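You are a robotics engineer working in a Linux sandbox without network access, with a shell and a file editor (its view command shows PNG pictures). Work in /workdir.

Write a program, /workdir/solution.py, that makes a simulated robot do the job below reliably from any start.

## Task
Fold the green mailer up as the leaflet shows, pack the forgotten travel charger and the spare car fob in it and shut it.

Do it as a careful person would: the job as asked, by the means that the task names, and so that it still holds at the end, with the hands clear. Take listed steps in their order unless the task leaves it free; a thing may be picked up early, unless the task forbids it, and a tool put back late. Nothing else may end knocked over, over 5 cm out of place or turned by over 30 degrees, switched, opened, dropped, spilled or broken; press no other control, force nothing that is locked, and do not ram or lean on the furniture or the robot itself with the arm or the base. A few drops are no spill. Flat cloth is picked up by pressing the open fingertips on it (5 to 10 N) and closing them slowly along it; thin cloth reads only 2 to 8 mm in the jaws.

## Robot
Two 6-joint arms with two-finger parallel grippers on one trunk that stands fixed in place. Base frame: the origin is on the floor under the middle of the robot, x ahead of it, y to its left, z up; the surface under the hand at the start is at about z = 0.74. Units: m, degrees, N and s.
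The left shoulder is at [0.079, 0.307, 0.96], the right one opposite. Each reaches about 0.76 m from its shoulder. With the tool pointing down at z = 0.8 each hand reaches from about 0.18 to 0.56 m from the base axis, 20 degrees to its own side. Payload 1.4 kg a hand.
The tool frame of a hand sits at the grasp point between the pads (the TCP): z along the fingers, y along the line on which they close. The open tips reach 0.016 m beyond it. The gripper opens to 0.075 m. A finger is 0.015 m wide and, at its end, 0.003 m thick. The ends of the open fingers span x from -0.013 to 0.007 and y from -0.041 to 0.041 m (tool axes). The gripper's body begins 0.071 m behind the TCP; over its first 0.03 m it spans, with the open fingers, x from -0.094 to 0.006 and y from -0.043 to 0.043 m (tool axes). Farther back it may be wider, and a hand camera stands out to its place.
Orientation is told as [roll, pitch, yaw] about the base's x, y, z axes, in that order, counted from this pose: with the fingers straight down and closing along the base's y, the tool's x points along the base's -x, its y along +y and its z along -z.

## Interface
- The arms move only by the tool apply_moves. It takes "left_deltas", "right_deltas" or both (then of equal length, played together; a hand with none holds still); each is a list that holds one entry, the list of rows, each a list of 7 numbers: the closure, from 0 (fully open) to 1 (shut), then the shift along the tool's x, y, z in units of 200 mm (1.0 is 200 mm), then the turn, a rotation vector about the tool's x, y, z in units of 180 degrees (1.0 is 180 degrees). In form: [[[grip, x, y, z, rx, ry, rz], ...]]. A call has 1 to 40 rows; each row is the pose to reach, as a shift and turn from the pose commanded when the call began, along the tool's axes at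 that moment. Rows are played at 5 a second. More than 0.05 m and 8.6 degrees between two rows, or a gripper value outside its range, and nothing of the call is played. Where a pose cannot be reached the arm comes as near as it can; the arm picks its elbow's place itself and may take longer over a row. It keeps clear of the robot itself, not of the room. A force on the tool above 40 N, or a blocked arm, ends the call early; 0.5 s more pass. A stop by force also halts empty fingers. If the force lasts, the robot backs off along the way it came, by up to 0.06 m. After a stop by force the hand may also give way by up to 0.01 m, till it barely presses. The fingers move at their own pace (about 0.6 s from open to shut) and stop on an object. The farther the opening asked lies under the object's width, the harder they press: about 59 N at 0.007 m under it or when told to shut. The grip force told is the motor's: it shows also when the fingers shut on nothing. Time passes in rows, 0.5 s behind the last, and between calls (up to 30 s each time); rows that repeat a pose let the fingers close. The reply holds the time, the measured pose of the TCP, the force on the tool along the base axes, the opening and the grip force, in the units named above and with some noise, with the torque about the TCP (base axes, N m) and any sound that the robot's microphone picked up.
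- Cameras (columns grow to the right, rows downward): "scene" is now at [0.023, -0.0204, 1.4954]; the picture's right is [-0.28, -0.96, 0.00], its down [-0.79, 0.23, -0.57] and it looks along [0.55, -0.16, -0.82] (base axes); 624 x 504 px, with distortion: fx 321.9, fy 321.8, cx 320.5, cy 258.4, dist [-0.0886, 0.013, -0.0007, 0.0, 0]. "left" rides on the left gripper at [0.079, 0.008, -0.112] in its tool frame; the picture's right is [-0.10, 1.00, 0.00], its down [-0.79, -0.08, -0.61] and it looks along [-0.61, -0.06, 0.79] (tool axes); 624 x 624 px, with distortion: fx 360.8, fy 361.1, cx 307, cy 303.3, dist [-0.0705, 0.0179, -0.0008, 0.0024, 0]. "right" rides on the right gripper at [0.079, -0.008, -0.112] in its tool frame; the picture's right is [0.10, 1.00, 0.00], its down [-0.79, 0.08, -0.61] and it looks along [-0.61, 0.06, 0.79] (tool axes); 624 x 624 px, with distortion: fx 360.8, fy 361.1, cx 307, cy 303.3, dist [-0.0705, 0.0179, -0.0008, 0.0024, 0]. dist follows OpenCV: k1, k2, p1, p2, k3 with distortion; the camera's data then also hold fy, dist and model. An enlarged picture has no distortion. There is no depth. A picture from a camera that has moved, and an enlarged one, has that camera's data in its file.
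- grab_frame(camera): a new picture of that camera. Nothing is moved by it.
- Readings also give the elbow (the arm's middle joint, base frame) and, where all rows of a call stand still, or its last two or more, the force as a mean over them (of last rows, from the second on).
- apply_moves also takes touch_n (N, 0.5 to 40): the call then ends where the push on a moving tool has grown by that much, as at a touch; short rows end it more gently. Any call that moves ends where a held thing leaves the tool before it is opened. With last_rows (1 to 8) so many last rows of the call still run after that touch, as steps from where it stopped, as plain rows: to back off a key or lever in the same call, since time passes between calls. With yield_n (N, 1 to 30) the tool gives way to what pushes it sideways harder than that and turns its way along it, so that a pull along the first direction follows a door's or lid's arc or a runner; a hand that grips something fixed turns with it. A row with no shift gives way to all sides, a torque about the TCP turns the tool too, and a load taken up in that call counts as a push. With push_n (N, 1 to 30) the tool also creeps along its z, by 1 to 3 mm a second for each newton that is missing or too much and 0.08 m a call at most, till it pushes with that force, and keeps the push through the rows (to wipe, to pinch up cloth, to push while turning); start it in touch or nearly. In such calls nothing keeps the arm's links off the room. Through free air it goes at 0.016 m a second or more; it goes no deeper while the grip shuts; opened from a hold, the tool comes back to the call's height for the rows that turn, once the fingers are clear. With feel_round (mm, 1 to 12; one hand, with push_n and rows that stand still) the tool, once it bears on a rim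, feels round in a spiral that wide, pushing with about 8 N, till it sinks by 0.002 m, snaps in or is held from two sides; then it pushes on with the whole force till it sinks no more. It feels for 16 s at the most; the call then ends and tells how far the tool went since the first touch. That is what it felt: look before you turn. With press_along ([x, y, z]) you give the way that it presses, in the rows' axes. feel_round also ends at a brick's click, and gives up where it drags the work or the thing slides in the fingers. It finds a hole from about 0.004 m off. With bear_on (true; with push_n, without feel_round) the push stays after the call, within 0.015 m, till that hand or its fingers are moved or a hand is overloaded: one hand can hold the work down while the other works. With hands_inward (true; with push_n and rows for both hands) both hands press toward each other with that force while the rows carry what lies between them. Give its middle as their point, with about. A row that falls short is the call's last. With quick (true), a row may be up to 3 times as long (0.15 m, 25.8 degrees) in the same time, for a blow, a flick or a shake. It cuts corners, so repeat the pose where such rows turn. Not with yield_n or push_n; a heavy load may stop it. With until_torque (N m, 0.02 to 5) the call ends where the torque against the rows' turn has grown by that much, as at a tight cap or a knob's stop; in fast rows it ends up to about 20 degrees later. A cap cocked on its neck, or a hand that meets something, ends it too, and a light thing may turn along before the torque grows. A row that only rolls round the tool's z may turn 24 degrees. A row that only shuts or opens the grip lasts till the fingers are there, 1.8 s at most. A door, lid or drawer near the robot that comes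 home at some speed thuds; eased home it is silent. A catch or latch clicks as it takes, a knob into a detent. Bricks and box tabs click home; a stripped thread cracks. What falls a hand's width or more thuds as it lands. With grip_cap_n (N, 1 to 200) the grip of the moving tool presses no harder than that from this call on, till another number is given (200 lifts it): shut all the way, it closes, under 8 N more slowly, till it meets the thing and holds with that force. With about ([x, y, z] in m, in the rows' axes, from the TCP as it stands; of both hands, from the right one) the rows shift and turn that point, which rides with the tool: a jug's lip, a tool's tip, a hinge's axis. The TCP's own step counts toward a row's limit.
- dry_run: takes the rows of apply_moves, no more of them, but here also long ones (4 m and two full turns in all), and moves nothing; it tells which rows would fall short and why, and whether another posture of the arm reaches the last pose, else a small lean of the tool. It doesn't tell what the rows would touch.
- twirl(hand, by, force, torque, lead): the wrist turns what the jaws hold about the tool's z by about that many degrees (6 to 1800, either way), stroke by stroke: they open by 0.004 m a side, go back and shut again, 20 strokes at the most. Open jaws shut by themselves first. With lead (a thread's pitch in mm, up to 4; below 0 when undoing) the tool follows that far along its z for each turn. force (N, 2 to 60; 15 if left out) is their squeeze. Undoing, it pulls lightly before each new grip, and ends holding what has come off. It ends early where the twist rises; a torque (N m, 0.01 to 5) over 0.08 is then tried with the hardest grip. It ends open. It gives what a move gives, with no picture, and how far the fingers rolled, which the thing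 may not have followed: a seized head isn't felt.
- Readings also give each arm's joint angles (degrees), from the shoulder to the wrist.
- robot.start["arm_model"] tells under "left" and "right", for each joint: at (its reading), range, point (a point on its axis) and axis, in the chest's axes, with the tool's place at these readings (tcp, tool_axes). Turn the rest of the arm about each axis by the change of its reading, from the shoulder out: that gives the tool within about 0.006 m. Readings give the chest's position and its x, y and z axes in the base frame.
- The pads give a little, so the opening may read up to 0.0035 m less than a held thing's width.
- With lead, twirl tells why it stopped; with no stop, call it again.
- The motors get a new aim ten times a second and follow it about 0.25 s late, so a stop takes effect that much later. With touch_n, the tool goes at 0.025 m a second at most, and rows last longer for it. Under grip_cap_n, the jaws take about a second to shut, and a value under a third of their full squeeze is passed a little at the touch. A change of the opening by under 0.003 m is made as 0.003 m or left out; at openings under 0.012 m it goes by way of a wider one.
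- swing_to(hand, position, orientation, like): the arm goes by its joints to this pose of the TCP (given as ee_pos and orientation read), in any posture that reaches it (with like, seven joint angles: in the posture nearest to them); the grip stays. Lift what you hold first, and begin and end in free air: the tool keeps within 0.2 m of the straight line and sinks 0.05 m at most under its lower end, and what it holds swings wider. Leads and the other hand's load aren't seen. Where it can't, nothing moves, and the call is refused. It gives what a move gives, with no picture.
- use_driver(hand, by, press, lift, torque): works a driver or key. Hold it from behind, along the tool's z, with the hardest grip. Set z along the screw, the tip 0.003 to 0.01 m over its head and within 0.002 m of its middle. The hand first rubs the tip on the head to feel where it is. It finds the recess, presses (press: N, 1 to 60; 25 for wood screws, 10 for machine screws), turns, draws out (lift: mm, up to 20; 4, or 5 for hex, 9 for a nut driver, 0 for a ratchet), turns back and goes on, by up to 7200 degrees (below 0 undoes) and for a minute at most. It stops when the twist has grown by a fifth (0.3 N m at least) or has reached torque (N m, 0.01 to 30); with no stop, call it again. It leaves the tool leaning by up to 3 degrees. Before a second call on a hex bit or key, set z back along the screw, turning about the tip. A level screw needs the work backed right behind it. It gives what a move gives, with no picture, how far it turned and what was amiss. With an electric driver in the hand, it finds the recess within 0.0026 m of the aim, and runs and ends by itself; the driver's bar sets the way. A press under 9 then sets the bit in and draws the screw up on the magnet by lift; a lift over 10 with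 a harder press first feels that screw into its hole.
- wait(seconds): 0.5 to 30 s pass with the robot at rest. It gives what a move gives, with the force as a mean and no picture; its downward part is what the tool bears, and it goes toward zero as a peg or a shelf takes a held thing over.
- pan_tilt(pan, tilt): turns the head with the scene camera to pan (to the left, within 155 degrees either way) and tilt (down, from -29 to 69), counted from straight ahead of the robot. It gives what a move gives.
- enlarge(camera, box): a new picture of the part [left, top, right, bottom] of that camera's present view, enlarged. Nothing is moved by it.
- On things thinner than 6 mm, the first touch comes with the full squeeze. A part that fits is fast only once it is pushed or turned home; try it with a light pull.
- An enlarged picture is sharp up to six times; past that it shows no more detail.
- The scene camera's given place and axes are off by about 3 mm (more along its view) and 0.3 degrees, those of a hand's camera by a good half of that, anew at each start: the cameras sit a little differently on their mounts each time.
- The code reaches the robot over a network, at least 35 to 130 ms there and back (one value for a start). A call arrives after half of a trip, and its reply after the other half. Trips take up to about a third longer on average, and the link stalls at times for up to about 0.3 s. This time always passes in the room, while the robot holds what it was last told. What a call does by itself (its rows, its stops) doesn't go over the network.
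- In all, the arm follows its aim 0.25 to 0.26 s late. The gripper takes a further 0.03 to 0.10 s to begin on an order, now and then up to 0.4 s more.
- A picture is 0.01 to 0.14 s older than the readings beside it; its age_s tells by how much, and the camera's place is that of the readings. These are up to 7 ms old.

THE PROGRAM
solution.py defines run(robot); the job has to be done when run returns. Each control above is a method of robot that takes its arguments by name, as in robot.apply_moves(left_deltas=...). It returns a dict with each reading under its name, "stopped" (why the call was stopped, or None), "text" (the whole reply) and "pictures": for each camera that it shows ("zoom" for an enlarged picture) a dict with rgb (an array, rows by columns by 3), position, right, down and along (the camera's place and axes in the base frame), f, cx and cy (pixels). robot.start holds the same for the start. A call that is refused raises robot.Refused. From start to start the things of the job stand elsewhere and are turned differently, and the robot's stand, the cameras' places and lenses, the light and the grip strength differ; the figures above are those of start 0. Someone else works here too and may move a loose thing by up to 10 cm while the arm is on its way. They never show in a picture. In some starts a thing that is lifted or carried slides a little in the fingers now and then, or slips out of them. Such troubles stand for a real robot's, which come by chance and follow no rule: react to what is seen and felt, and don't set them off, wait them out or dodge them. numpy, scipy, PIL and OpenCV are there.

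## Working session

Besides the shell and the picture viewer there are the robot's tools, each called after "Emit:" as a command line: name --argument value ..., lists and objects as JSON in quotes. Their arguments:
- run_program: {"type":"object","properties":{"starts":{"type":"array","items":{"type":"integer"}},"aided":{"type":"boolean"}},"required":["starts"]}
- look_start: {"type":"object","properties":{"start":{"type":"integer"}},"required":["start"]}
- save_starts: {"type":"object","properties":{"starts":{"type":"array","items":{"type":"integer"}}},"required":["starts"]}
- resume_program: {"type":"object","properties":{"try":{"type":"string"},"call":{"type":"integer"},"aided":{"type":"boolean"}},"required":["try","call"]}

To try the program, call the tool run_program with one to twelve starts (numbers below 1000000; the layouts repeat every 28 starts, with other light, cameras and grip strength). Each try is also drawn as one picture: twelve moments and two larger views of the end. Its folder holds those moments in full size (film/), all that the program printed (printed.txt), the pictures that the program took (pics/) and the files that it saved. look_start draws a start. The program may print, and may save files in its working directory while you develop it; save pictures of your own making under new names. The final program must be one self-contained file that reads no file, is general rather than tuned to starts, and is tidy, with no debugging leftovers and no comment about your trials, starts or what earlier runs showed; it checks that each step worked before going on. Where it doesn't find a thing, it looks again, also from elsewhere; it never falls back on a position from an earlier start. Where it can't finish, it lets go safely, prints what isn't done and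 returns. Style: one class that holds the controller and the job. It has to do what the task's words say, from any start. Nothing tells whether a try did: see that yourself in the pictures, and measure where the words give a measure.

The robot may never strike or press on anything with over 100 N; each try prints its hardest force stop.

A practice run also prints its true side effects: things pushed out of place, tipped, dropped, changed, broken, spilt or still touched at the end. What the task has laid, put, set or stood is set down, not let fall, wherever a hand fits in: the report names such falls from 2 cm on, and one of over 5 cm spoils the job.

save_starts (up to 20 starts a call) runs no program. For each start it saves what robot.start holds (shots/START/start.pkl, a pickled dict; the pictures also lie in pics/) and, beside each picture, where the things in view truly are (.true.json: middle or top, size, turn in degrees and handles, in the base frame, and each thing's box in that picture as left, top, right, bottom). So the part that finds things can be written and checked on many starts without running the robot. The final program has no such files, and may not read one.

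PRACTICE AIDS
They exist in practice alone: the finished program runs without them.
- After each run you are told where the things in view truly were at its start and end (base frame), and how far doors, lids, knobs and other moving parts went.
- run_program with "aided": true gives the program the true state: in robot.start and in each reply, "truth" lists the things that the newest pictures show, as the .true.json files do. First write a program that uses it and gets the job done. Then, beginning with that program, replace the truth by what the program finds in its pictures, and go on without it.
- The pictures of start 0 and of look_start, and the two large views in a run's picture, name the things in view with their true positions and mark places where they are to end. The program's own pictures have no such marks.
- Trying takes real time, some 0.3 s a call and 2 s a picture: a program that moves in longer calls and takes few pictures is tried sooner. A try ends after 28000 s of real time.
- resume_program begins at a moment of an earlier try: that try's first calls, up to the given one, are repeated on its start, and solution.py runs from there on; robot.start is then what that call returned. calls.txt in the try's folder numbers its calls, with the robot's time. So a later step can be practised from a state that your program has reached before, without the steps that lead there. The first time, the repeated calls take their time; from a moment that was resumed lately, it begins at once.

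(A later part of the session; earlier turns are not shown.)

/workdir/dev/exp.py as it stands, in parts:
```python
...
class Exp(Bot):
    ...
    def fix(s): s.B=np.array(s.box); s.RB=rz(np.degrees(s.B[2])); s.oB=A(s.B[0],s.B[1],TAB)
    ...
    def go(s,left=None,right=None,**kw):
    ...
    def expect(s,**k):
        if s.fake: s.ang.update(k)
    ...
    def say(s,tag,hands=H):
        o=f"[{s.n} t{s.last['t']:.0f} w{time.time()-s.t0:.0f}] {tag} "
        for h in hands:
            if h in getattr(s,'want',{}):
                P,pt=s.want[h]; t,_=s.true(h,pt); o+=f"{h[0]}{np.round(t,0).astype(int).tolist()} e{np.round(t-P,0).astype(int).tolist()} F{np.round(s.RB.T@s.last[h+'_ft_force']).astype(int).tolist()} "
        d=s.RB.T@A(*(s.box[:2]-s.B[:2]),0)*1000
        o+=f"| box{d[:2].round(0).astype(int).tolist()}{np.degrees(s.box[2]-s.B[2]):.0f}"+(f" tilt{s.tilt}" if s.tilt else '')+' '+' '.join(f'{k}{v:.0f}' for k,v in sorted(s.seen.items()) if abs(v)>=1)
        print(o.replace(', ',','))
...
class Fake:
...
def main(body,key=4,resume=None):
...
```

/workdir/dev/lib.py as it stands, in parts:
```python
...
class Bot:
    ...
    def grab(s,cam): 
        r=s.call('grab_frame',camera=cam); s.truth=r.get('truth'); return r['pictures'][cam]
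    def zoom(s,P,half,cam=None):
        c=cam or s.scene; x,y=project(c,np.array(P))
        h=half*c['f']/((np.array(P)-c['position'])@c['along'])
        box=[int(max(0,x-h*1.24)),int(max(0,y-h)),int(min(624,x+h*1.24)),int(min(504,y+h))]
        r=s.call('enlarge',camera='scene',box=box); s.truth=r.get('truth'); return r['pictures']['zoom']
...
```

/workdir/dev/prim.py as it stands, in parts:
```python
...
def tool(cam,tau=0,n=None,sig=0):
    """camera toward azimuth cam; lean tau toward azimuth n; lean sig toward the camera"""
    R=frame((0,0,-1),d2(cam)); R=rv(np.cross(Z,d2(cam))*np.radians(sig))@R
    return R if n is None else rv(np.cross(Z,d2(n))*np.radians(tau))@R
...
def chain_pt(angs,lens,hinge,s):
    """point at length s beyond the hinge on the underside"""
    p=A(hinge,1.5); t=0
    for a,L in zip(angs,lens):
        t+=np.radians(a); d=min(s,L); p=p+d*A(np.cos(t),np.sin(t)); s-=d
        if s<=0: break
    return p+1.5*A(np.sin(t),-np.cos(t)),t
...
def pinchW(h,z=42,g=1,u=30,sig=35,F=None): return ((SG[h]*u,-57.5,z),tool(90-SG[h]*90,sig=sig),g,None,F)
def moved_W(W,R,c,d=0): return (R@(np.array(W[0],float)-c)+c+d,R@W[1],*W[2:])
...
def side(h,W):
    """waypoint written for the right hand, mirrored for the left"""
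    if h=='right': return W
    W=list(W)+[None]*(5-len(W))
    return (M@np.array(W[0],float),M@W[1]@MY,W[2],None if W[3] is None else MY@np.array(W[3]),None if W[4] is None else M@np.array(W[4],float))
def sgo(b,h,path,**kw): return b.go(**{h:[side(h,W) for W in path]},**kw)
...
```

Emit:
resume_program --try "033_start26" --call 70 --aided true

```text
start 26: the program ran to its end; ended at 153 s after 13 calls; force stops 0; side effects: lp box front is still touched; picture: runs/034_start26/film.png
truly, at the start (base frame, m): green mailer middle [0.391, 0.058, 0.741], turned -167.0 degrees; forgotten travel charger middle [0.384, 0.519, 0.75], turned 21.0 degrees; green mailer inside top [0.392, 0.054, 0.743], turned -167.0 degrees; spare car fob middle [0.504, -0.335, 0.748], turned 76.0 degrees; green mailer tuck flap middle [0.449, -0.202, 0.741], turned to -0.0 degrees (shut 90.0, open 0.0); green mailer right lid wing middle [0.323, -0.143, 0.741], turned to 0.0 degrees (shut 90.0, open 0.0); green mailer lid middle [0.43, -0.119, 0.741], turned to -0.0 degrees (shut 90.0, open 0.0)
truly, at the end (base frame, m): green mailer middle [0.389, -0.011, 0.743], turned -91.0 degrees; green mailer inside top [0.393, -0.011, 0.744], turned -91.0 degrees; spare car fob middle [0.504, -0.335, 0.748], turned 76.0 degrees; green mailer front wall middle [0.331, -0.01, 0.776], turned to 90.3 degrees (shut 90.0, open 0.0); green mailer left inner wall middle [0.391, 0.192, 0.742], turned to -0.0 degrees (shut 90.0, open 0.0); green mailer left wall top middle [0.391, 0.155, 0.742], turned to 0.0 degrees (shut 90.0, open 0.0); green mailer right front ear middle [0.329, -0.129, 0.777], turned to -0.7 degrees (shut 90.0, open 0.0); green mailer left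 outer wall middle [0.39, 0.119, 0.742], turned to 0.9 degrees (shut 90.0, open 0.0); green mailer left back ear middle [0.438, 0.084, 0.782], turned to 84.2 degrees (shut 90.0, open 0.0); green mailer left lid wing middle [0.5, 0.099, 0.853], turned to 0.3 degrees (shut 90.0, open 0.0); green mailer right outer wall middle [0.387, -0.141, 0.745], turned to 0.1 degrees (shut 90.0, open 0.0); green mailer left front ear middle [0.358, 0.081, 0.774], turned to 93.5 degrees (shut 90.0, open 0.0); green mailer back wall middle [0.461, -0.012, 0.773], turned to 64.3 degrees (shut 90.0, open 0.0); green mailer right wall top middle [0.386, -0.178, 0.746], turned to -0.1 degrees (shut 90.0, open 0.0); green mailer right back ear middle [0.459, -0.13, 0.773], turned to -0.9 degrees (shut 90.0, open 0.0); green mailer lid middle [0.498, -0.011, 0.854], turned to 1.6 degrees (shut 90.0, open 0.0)
truly, parts that move: green mailer tuck flap turns from 90 (shut) to 0 (open) degrees: -0 at the start, -0 to 32.3 on the way, 12.3 at the end; green mailer right lid wing turns from 90 (shut) to 0 (open) degrees: 0 at the start, 0 to 0.2 on the way, 0.2 at the end; green mailer lid turns from 90 (shut) to 0 (open) degrees: -0 at the start, -0.1 to 12.3 on the way, 1.6 at the end; green mailer front wall turns from 90 (shut) to 0 (open) degrees: -0 at the start, -0 to 142.2 on the way, 90.3 at the end; green mailer back wall turns from 90 (shut) to 0 (open) degrees: -0 at the start, -0 to 137.9 on the way, 64.3 at the end; green mailer right back ear turns from 90 (shut) to 0 (open) degrees: 0.3 at the start, -6.1 to 0.3 on the way, -0.9 at the end; green mailer left front ear turns from 90 (shut) to 0 (open) degrees: 0.1 at the start, -14.8 to 160.2 on the way, 93.5 at the end; green mailer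 right front ear turns from 90 (shut) to 0 (open) degrees: 0 at the start, -14.8 to 0.1 on the way, -0.7 at the end
[73 t128 w13] at l[-123,-76,22] e[0,1,0] F[0,1,1] | box[0,0]0 tilt1 B71 F88 L2 LBE-1 RBE-1
[74 t130 w17] 90 l[-101,-31,19] e[-3,-11,-3] F[-3,-4,1] | box[8,8]-2 tilt1 B71 F89 LBE-1 LFE66 LO1 RBE-1
[75 t131 w21] 140 l[-64,-33,19] e[-1,-3,-3] F[-1,1,2] | box[7,4]-2 tilt1 B71 F90 LBE-1 LFE160 LO1 RBE-1
[76 t136 w32] held l[-64,-33,19] e[-1,-4,-3] F[-1,1,0] | box[7,3]-1 tilt1 B71 F90 LBE-1 LFE160 LO1 RBE-1
[77 t141 w43] back l[-199,60,60] e[1,0,0] F[1,-3,0] | box[5,1]-1 tilt1 B71 F89 LBE-1 LFE94
[78 t142 w47] at l[-125,84,22] e[-2,2,0] F[0,1,0] | box[5,1]-1 tilt1 B71 F89 LBE-1 LFE94
[79 t144 w51] 90 l[-100,29,20] e[-2,4,-2] F[-2,2,-2] | box[4,-6]0 tilt1 B79 F91 LBE76 LFE94
[80 t145 w56] 140 l[-63,42,28] e[0,7,6] F[0,-1,1] | box[5,-3]-1 tilt1 B64 F90 L2 LBE145 LFE94
[81 t151 w68] held l[-62,42,28] e[0,7,6] F[-1,0,2] | box[5,-3]-1 tilt1 B64 F90 L2 LBE145 LFE94
[82 t153 w75] back l[-172,31,58] e[1,-3,-4] F[1,-1,-1] | box[4,-2]-1 tilt1 B64 F90 LBE84 LFE94
```

```bash
cd /workdir
cat >> dev/prim.py <<'E'
def rollW(angs,s,tau,w,F=0,sig=25,v=0,gap=0):
    p,t=chain_pt(angs,(67.1,6.9,70),96.2,74+s); nrm=A(np.sin(t),-np.cos(t)); R=tool(-90,tau,0,sig); sy=np.sign(R[0,1]); y=A(R[0,1],R[2,1])*sy
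    k=3*(nrm@y>0); p=p+gap*nrm
    return (A(p[0],v,p[1]),R,1-w/75,(.005*(sig>3),-sy*(w/2+k)/1000,TIP),A(-nrm[0],0,-nrm[1])*F)
def side_up(b,h):
    o=OTHER[h]; W0=side(o,pinchW('right',43)); Wl=moved_W(moved_W(W0,rx(-8),A(0,57.5,0)),ry(4*SG[o]),A(96*SG[o],0,0))
    T=lambda a,z:((a,0,z),tool(-90,55,0),1)
    b.go(**{o:[Wl],h:[side(h,T(255,40))]},v=.15); b.say('tilt')
    sgo(b,h,[T(252,7),T(218,6)],v=.08); b.say('under',[h])
    b.go(**{o:[W0[:4]+((0,0,-2),)]},v=.08); b.say('down')
    b.smooth=1
    G=lambda p,**kw: sgo(b,h,[rollW(*x) for x in p],**kw)
    G([((15,6,6),48,60,0,.3,0),((35,10,10),49,60,0,.5,8),((55,18,15),50,50,0,.7,18)],v=.1); b.say('up55',[h]); b.expect(**{h[0].upper()+'O':60})
    G([((75,28,24),51,35,35,.8),((88,38,34),52,20,75,1)],v=.08); b.say('up88',[h])
    return G
E
cat > solution.py <<'E'
import sys; sys.path.insert(0,'/workdir/dev')
from prim import *
def body(b):
    b.fix(); h='left'; zoom=lambda: b.zoom(b.oB+A(0,.07,.05),.12)
    G=side_up(b,h); zoom(); b.expect(LO=90,LT=45,LI=45)
    G([((90,46,44),52,12,75,1.1),((90,57,55),52,8,75,1.3)],v=.06); b.say('202',[h]); zoom()
    G([((90,68,66),52,4,55,1.5)],v=.06); b.say('224',[h]); b.expect(LO=90,LT=90,LI=90)
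    G([((90,80,78),52,0,32,1.5)],v=.06); b.say('248',[h]); zoom()
    G([((90,90,90),52,0,9,0)],v=.06); b.say('270',[h])
    b.smooth=0; W=rollW((90,90,90),52,0,9); sgo(b,h,[(W[0],W[1],1,W[3])]*2); b.say('squeeze',[h]); print(b.last[h+'_grip_width']); b.grab(h)
    W2=rollW((90,90,90),52,0,9); sgo(b,h,[(W[0],W[1],.6,W[3])]*2+[(W[0]+70*Z,W[1],.6,W[3])]); b.say('off',[h]); zoom()
run=main(body,26,('034',83))
if __name__=='__main__':
    os.chdir('/tmp'); run(Fake(26))
E
AUDIT=1 python3 solution.py | grep -E "IK|reach|Error|near|File" | tail -22
```

```text
  near[85/8] r:F/fin:-1@1 r:F/tip:-1@4
  near[86/6] l:LI/tip:-1@5 l:LI/fin:4@5
  near[87/2] r:F/fin:-1@1 r:F/tip:-1@0
  near[89/7] l:LI/fin:-1@0 l:LO/tip:8@6 l:LT/tip:8@6
  near[91/4] l:LI/tip:-1@2 l:LI/fin:-1@3
  near[93/2] l:LI/fin:-1@0
  near[94/2] l:LBE/fin:2@1 l:LBE/tip:1@1 l:LO/fin:2@1 l:LO/tip:2@1 l:LT/fin:2@1 l:LFE/fin:7@1
  near[96/1] l:LFE/fin:1@0 l:LFE/tip:1@0 l:LBE/fin:0@0 l:LBE/tip:-0@0 l:LO/fin:-0@0 l:LO/tip:-0@0 l:LT/fin:-0@0 l:LI/fin:0@0 l:LI/tip:0@0
  near[97/2] l:LFE/fin:-0@0 l:LFE/tip:0@0 l:LBE/fin:0@0 l:LBE/tip:1@0 l:LO/fin:-1@0 l:LO/tip:-1@0 l:LT/fin:-1@0 l:LI/fin:0@0 l:LI/tip:-1@0
  near[99/8] l:LBE/fin:8@0 l:LBE/tip:7@0
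```

```bash
cd /workdir; wc -l dev/*.py; cat solution.py
```

```text
   73 dev/blank.py
  124 dev/exp.py
   30 dev/kin.py
   70 dev/lib.py
   95 dev/model.py
   10 dev/mont.py
  162 dev/prim.py
  564 total
import sys; sys.path.insert(0,'/workdir/dev')
from prim import *
def body(b):
    b.fix(); h='left'; zoom=lambda: b.zoom(b.oB+A(0,.07,.05),.12)
    G=side_up(b,h); zoom(); b.expect(LO=90,LT=45,LI=45)
    G([((90,46,44),52,12,75,1.1),((90,57,55),52,8,75,1.3)],v=.06); b.say('202',[h]); zoom()
    G([((90,68,66),52,4,55,1.5)],v=.06); b.say('224',[h]); b.expect(LO=90,LT=90,LI=90)
    G([((90,80,78),52,0,32,1.5)],v=.06); b.say('248',[h]); zoom()
    G([((90,90,90),52,0,9,0)],v=.06); b.say('270',[h])
    b.smooth=0; W=rollW((90,90,90),52,0,9); sgo(b,h,[(W[0],W[1],1,W[3])]*2); b.say('squeeze',[h]); print(b.last[h+'_grip_width']); b.grab(h)
    W2=rollW((90,90,90),52,0,9); sgo(b,h,[(W[0],W[1],.6,W[3])]*2+[(W[0]+70*Z,W[1],.6,W[3])]); b.say('off',[h]); zoom()
run=main(body,26,('034',83))
if __name__=='__main__':
    os.chdir('/tmp'); run(Fake(26))
```

```bash
cd /workdir; cat dev/prim.py
```

```text
from exp import *
Z=A(0,0,1); OTHER={'left':'right','right':'left'}; SG={'left':-1,'right':1}
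def d2(a): return A(np.cos(np.radians(a)),np.sin(np.radians(a)),0)
def tool(cam,tau=0,n=None,sig=0):
    """camera toward azimuth cam; lean tau toward azimuth n; lean sig toward the camera"""
    R=frame((0,0,-1),d2(cam)); R=rv(np.cross(Z,d2(cam))*np.radians(sig))@R
    return R if n is None else rv(np.cross(Z,d2(n))*np.radians(tau))@R
def hold(b,h,u,v,R,N=12,up=40):
    b.go(**{h:[((u,v,up),R,1),((u,v,12),R,1)]}); b.go(**{h:[((u,v,3),R,1),((u,v,3),R,1,None,(0,0,-N))]},v=.08)
def edge_lift(b,h,E,n,cam,r,top,sig=0,rad=5,tan=1.5,k=0.,log=True):
    E=A(*E,0); N=d2(n); R=lambda t: tool(cam,t,n,sig); pt=(.005 if sig>3 else 0,.0375*np.sign(R(0)[:,1]@N),TIP)
    W=lambda P,t=10,F=None:(P,R(t),0,pt,F); G=lambda p,**kw: b.go(**{h:p},**kw)
    G([W(E+8*N+30*Z)])
    G([W(E+8*N+6*Z),W(E+8*N,F=-2*Z)],v=.06); b.say('down',[h]); b.zero(h)
    G([W(E+8*N,F=-.8*Z),W(E,F=-.8*Z-1.5*N),W(E,F=-.5*Z-rad*N)],v=.05); b.say('edge',[h])
    def arc(a,F=True):
        t=np.radians(a); e=N*np.cos(t)+Z*np.sin(t); return W(E+r*(e-N),10-k*a,-rad*e+tan*min(1,a/20)*(Z*np.cos(t)-N*np.sin(t)))
    aa=np.linspace(0,top,7)
    for i in (0,2,4): G([arc(a) for a in aa[i+1:i+3]],v=.06); b.say('lift%d'%aa[i+2],[h])
    G([arc(a) for a in aa[4:1:-1]]+[W(E+10*N+20*Z)],v=.08); b.say('let go',[h])
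    return R,pt
def pry(b,h,E,n,cam,top,sig=0,press=24,cap=10,step=9):
    E=A(*E,0); N=d2(n); R=lambda t: tool(cam,t,n,sig); sb=np.sign(R(0)[:,1]@N); x=.005 if sig>3 else 0
    PB=lambda w=.075:(x,sb*w/2,TIP); PA=lambda w=.075:(x,-sb*(w/2+.0015),TIP); G=lambda p,**kw: b.go(**{h:p},**kw)
    W=lambda P,t=10,F=None:(P,R(t),0,PB(),F)
    G([W(E+7*N+30*Z)])
    G([W(E+7*N+6*Z),W(E+7*N,F=-2*Z)],v=.06); b.say('down',[h]); b.zero(h)
    G([W(E+7*N,F=-.8*Z),W(E-2*N,F=-.8*Z-1*N)],v=.05); b.say('edge',[h])
    E=b.true(h,PB())[0]*A(1,1,0); Pa=E-76.5*N+3*Z
    G([W(E,3,-1.5*Z),(Pa,R(3),0,PA(),-press*Z)],v=.08); b.say('press',[h]); print(b.true(h,PB())[0].round(1))
    G([(Pa,R(3),1,PA(),-press*Z)]*3,grip_cap_n=cap)
    for t in np.r_[0,np.arange(step,top+1,step)]:
        w=b.last[h+'_grip_width']
        if t: G([(Pa,R(-t),1,PA(w),-press*Z)],w=20)
        b.say(f'roll{t}',[h]); w=b.last[h+'_grip_width']; print(b.true(h,PB(w))[0].round(1),w,b.last[h+'_grip_force'])
        if w<.04 and not b.fake: raise Stop
    G([(Pa,R(-12),1,PA(w),-press*Z)],w=30)
    G([(Pa,R(-12),0,PA(w),-press*Z/2)]*2+[(Pa+20*Z+4*N,R(-12),0,PA())]); b.say('let go',[h])
def front_arc(b,a,F=True,u=60,sig=25,tau=20):
    N=d2(-90); t=np.radians(a); e=N*np.cos(t)+Z*np.sin(t); tg=Z*np.cos(t)-N*np.sin(t); c=np.interp(a,[12,30,70],[9,12,22])
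    up=e if a+tau>90 else N*np.sin(np.radians(tau))+Z*np.cos(np.radians(tau)); R=tool(0,tau,-90,sig)
    return (A(u,-57.5,1.5)+67*e-1.5*tg-c*up,R,0,(.005,.0375*np.sign(R[:,1]@N),TIP),(np.interp(a,[12,25],[0,2.5])*tg-np.interp(a,[30,55],[4,0])*e) if F else None)
def front_arc(b,a,F=True,u=32,sig=33,tau=20):
    N=d2(-90); t=np.radians(a); e=N*np.cos(t)+Z*np.sin(t); tg=Z*np.cos(t)-N*np.sin(t); c=np.interp(a,[12,70,100],[9,10,18])
    R=tool(0,tau,-90,sig); up=e if a+tau>90 else N*np.sin(np.radians(tau))+Z*np.cos(np.radians(tau))
    return (A(u,-57.5,1.5)+67*e-1.5*tg-c*up,R,0,(.005,.0375*np.sign(R[:,1]@N),TIP),(np.interp(a,[12,25],[0,2.5])*tg-np.interp(a,[25,55],[2.5,0])*e) if F else None)

def wrap(a): return (a+np.pi)%(2*np.pi)-np.pi
def drag(b,goal,N=7,tol=(.008,3),gain=1.35):
    for it in range(6):
        b.grab('scene'); b.fix(); yaw=np.degrees(b.B[2]); piv=A(0,10,0)
        dp=b.RB.T@(A(goal[0],goal[1],TAB)+rz(goal[2])@piv/1000-b.oB)*1000-piv; da=np.degrees(wrap(np.radians(goal[2])-b.B[2]))
        print('drag',b.B.round(3),round(yaw,1),dp.round(0),round(da,1))
        if np.linalg.norm(dp)<tol[0]*1000 and abs(da)<tol[1] or b.fake and it: return
        k=min(gain,60/max(abs(da),1e-3),120/np.linalg.norm(dp)); dp=dp*k; da*=k
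        P={h:[piv+dp*t+95*d2(-yaw-SG[h]*90+da*(t-.5)) for t in np.linspace(0,1,5)] for h in H}; R={h:tool(180-yaw,20,-yaw-SG[h]*90) for h in H}
        b.go(**{h:[(P[h][0]+40*Z,R[h],1)] for h in H})
        b.go(**{h:[(P[h][0]+12*Z,R[h],1),(P[h][0]+3*Z,R[h],1,None,-N*Z)]+[(p+3*Z,R[h],1,None,-N*Z+.5*N*unit(p-q)) for p,q in zip(P[h][1:],P[h])] for h in H},v=.06); b.say('dragged')
        b.go(**{h:[(P[h][-1]+3*Z,R[h],1,None,-N*Z/2),(P[h][-1]+40*Z,R[h],1)] for h in H},v=.1)
def tipW(n,cam,a,z,tau,w=0,F=None,g=1,sig=0,pt=None):
    N=d2(n); return (N*a+d2(cam)*w+Z*z,tool(cam,tau,n,sig),g,pt,None if F is None else N*F[0]+Z*F[1])
def wedge(b,h,n,cam,edge,tau=55,deep=14,w=0):
    W=lambda a,z,F=None:tipW(n,cam,a,z,tau,w,F=F); G=lambda p,**kw: b.go(**{h:p},**kw)
    G([W(edge+14,45)]); G([W(edge+14,10),W(edge+14,2.5,(0,-1.5))],v=.06); b.say('land',[h]); b.zero(h)
    G([W(edge+14,5),W(edge-deep,5)],v=.06); b.say('under',[h])
def away(b,*hs,z=.95):
    b.move(**{h:[(b.cmd[h][0]+A(0,-SG[h]*.02,.06),None,None),(A(.36,-SG[h]*.33,z),rpy(0,0,0),None)] for h in hs or H},v=.22,w=40)
def chain_pt(angs,lens,hinge,s):
    """point at length s beyond the hinge on the underside"""
    p=A(hinge,1.5); t=0
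    for a,L in zip(angs,lens):
        t+=np.radians(a); d=min(s,L); p=p+d*A(np.cos(t),np.sin(t)); s-=d
        if s<=0: break
    return p+1.5*A(np.sin(t),-np.cos(t)),t
def back_wall(b):
    b.go(right=[tipW(90,0,310,60,55)],left=[((0,-30,60),tool(0,53,-90),1)])
    hold(b,'left',0,-30,tool(0,53,-90),15); b.say('hold')
    wedge(b,'right',90,0,296,deep=16)
    def P(angs,s,tau,F=0):
        p,t=chain_pt(angs,(67,112,60),57.5,s); return tipW(90,0,*p,tau,F=F*A(-np.sin(t),np.cos(t)))
    T=lambda a,z,t:tipW(90,0,a,z,t)
    b.go(right=[P((3,3,14),222,62,.3),P((10,9,15),212,72,.4),T(222,74,80),T(190,78,80)],v=.1); b.say('p2')
    b.go(right=[P((40,20),156,78,.6),P((60,25),162,74,.8),P((80,30),168,70,1)],v=.12); b.say('p3')
    need(b,b.ang.get('B',0)>84,'lift'); b.go(right=[P((55,20),160,72),P((32,6),150,78),T(150,50,77),T(108,19,71)],v=.12); b.say('in')
    b.go(right=[P((35,),52,72,.5),P((50,),52,74,1.3),P((70,),52,70,2.5),P((90,),52,60,3.2)]+[P((a,0,0),52,t,a/26) for a,t in((110,54),(125,49),(147,45))],v=.08); b.say('p4')
    b.call('wait',seconds=8); b.say('held')
    b.go(right=[P((a,0,0),52,t) for a,t in((125,49),(100,56),(75,65),(55,70))],v=.1); b.say('back'); b.expect(B=80,L=1)
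def front_wall(b):
    RH=tool(0,sig=40)
    b.go(right=[tipW(90,0,170,60,65),((20,190,180),tool(0,30,90,20),1),((30,160,265),tool(0,10,90,35),1),((30,10,265),tool(0,sig=35),1),((20,10,150),RH,1)],left=[((0,-30,30),tool(0,53,-90),1),((0,-60,60),tool(0,55,-90),1),tipW(-90,0,140,60,55,20)],v=.2)
    hold(b,'right',20,15,RH,12); b.say('hold')
    wedge(b,'left',-90,0,124.5,deep=14,w=25)
    def P(a,tau,F=0):
        p,t=chain_pt((a,),(67,),57.5,54); return tipW(-90,0,*p,tau,25,F=F*A(-np.sin(t),np.cos(t)))
    b.go(left=[P(15,58,.3),P(30,62,1),P(50,62,1.8)],v=.08); b.say('p1')
    b.go(left=[P(70,60,2.5),P(90,56,3.2)],v=.08); b.say('p2'); b.expect(F=140)
    b.go(left=[P(a,t,a/26) for a,t in((110,54),(125,52),(147,50))],v=.08); b.say('p3')
    b.call('wait',seconds=8); b.say('held'); b.expect(F=82)
    b.go(left=[P(a,t) for a,t in((125,50),(100,54),(75,55),(55,55))],v=.1); b.say('back')
def pinchW(h,z=42,g=1,u=30,sig=35,F=None): return ((SG[h]*u,-57.5,z),tool(90-SG[h]*90,sig=sig),g,None,F)
def moved_W(W,R,c,d=0): return (R@(np.array(W[0],float)-c)+c+d,R@W[1],*W[2:])
def turn(b,goal):
    b.go(right=[((20,10,40),tool(0,sig=40),1),((25,0,100),tool(0,sig=35),.3),pinchW('right',100,.3),pinchW('right',42,.3)],left=[tipW(-90,0,160,80,45),((40,-260,200),tool(0,10,-90),1)],v=.15)
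    b.go(right=[pinchW('right')]*4,grip_cap_n=200); b.say('pinch'); print(b.last['right_grip_width'])
    da=np.degrees(wrap(np.radians(goal[2])-b.B[2])); d=b.RB.T@(A(*goal[:2],TAB)-b.oB)*1000
    b.go(right=[moved_W(pinchW('right',44),rz(da*t),0,d*t) for t in np.linspace(0,1,7)],v=.1,w=30); b.say('turned')
    if b.fake: b.box=A(*goal[:2],np.radians(goal[2]))
    b.grab('scene'); b.fix(); print(b.B)
def need(b,ok,what):
    if not ok and not b.fake: print('FAILED',what); raise Stop
def pry(b,h,E,n,cam,top=25,press=27,t0=4.2):
    E=A(*E,0); N=d2(n); R=lambda t: tool(cam,t,n); sb=np.sign(R(0)[:,1]@N)
    PB=lambda w=.075:(0,sb*w/2,TIP); PA=lambda w=.075:(0,-sb*(w/2+.0015),TIP); G=lambda p,**kw: b.go(**{h:p},**kw)
    W=lambda P,t=10,F=None:(P,R(t),0,PB(),F)
    def tell(t): w=b.last[h+'_grip_width']; print(' ',t,b.true(h,PB(w))[0].round(1),b.true(h,PA(w))[0].round(1),w,b.last[h+'_grip_force']); return w
    G([W(E+7*N+25*Z)])
    G([W(E+7*N+6*Z),W(E+7*N,F=-2*Z)],v=.06); b.zero(h)
    G([W(E+7*N,F=-.8*Z),W(E-1*N,F=-.8*Z-1*N)],v=.05); b.say('edge',[h])
    E=b.true(h,PB())[0]*A(1,1,0); Pa=E-76.5*N+3*Z; F=-press*Z-1.2*N
    G([W(E,t0,-1.5*Z-1.2*N),(Pa,R(t0),0,PA(),F)],v=.08); tell('press')
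    G([(Pa,R(t0),1,PA(),F)],grip_cap_n=8); w0=w=tell('grip'); Pa=Pa+N*(.074-w)*1000; top=top*.074/max(w,.055)
    G([(Pa,R(-top),1,PA(w-.002),-press*Z)],w=30)
    b.say('roll',[h]); w=tell('roll')
    G([(Pa,R(-14),1,PA(w),-press*Z),(Pa,R(-13),0,PA(w),-press*Z/2),(Pa+20*Z+4*N,R(-12),0,PA())],w=30); b.say('let go',[h])
    return w>.05 and w0-w<.006
M=np.diag([-1.,1,1]); MY=np.diag([1.,-1,1])
def side(h,W):
    """waypoint written for the right hand, mirrored for the left"""
    if h=='right': return W
    W=list(W)+[None]*(5-len(W))
    return (M@np.array(W[0],float),M@W[1]@MY,W[2],None if W[3] is None else MY@np.array(W[3]),None if W[4] is None else M@np.array(W[4],float))
def sgo(b,h,path,**kw): return b.go(**{h:[side(h,W) for W in path]},**kw)
def ear_W(back,phi,F=0,gap=0,z=22,wall=80):
    s=1 if back else -1; t=np.radians(phi); rho=np.interp(phi,[0,140],[30,41]); e=A(np.cos(t),-s*np.sin(t),0); nrm=A(np.sin(t),s*np.cos(t),0)
    P=A(93,s*(57.5+z/np.tan(np.radians(wall))),z)+rho*e+(5.5+gap)*nrm
    R=tool(-90,60,0,np.interp(phi,[70,140],[0,28])) if back else tool(0,sig=47)
    return (P,R,1,None,-F*nrm)
def ears(b,h,hold=5):
    S=h[0].upper()
    for back in (0,1):
        E=lambda *a,**k: ear_W(back,*a,wall=76 if back else 90,**k); nm=S+'FB'[back]+'E'
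        W=E(0,gap=14); up=lambda W,d:(W[0]+d,*W[1:3])
        sgo(b,h,[up(W,A(50,0,40)),up(W,A(25,0,8)),W] if back else [up(W,A(10,0,70)),W],v=.2); b.say('at',[h])
        sgo(b,h,[E(a,a/80) for a in (0,30,60,90)],v=.1); b.say('90',[h]); b.expect(**{nm:135})
        sgo(b,h,[E(a,a/75) for a in (115,145)],v=.08); b.say('140',[h])
        b.call('wait',seconds=hold); b.say('held',[h]); b.expect(**{nm:80})
        sgo(b,h,[E(a) for a in (115,90,65)]+[up(E(65),A(60,0,40 if back else 15))]+([] if back else [((200,60,60),tool(-90,60,0),1)]),v=.15); b.say('back',[h])
def rollW(angs,s,tau,w,F=0,sig=25,v=0,gap=0):
    p,t=chain_pt(angs,(67.1,6.9,70),96.2,74+s); nrm=A(np.sin(t),-np.cos(t)); R=tool(-90,tau,0,sig); sy=np.sign(R[0,1]); y=A(R[0,1],R[2,1])*sy
    k=3*(nrm@y>0); p=p+gap*nrm
    return (A(p[0],v,p[1]),R,1-w/75,(.005*(sig>3),-sy*(w/2+k)/1000,TIP),A(-nrm[0],0,-nrm[1])*F)
def side_up(b,h):
    o=OTHER[h]; W0=side(o,pinchW('right',43)); Wl=moved_W(moved_W(W0,rx(-8),A(0,57.5,0)),ry(4*SG[o]),A(96*SG[o],0,0))
    T=lambda a,z:((a,0,z),tool(-90,55,0),1)
    b.go(**{o:[Wl],h:[side(h,T(255,40))]},v=.15); b.say('tilt')
    sgo(b,h,[T(252,7),T(218,6)],v=.08); b.say('under',[h])
    b.go(**{o:[W0[:4]+((0,0,-2),)]},v=.08); b.say('down')
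    b.smooth=1
    G=lambda p,**kw: sgo(b,h,[rollW(*x) for x in p],**kw)
    G([((15,6,6),48,60,0,.3,0),((35,10,10),49,60,0,.5,8),((55,18,15),50,50,0,.7,18)],v=.1); b.say('up55',[h]); b.expect(**{h[0].upper()+'O':60})
    G([((75,28,24),51,35,35,.8),((88,38,34),52,20,75,1)],v=.08); b.say('up88',[h])
    return G
```

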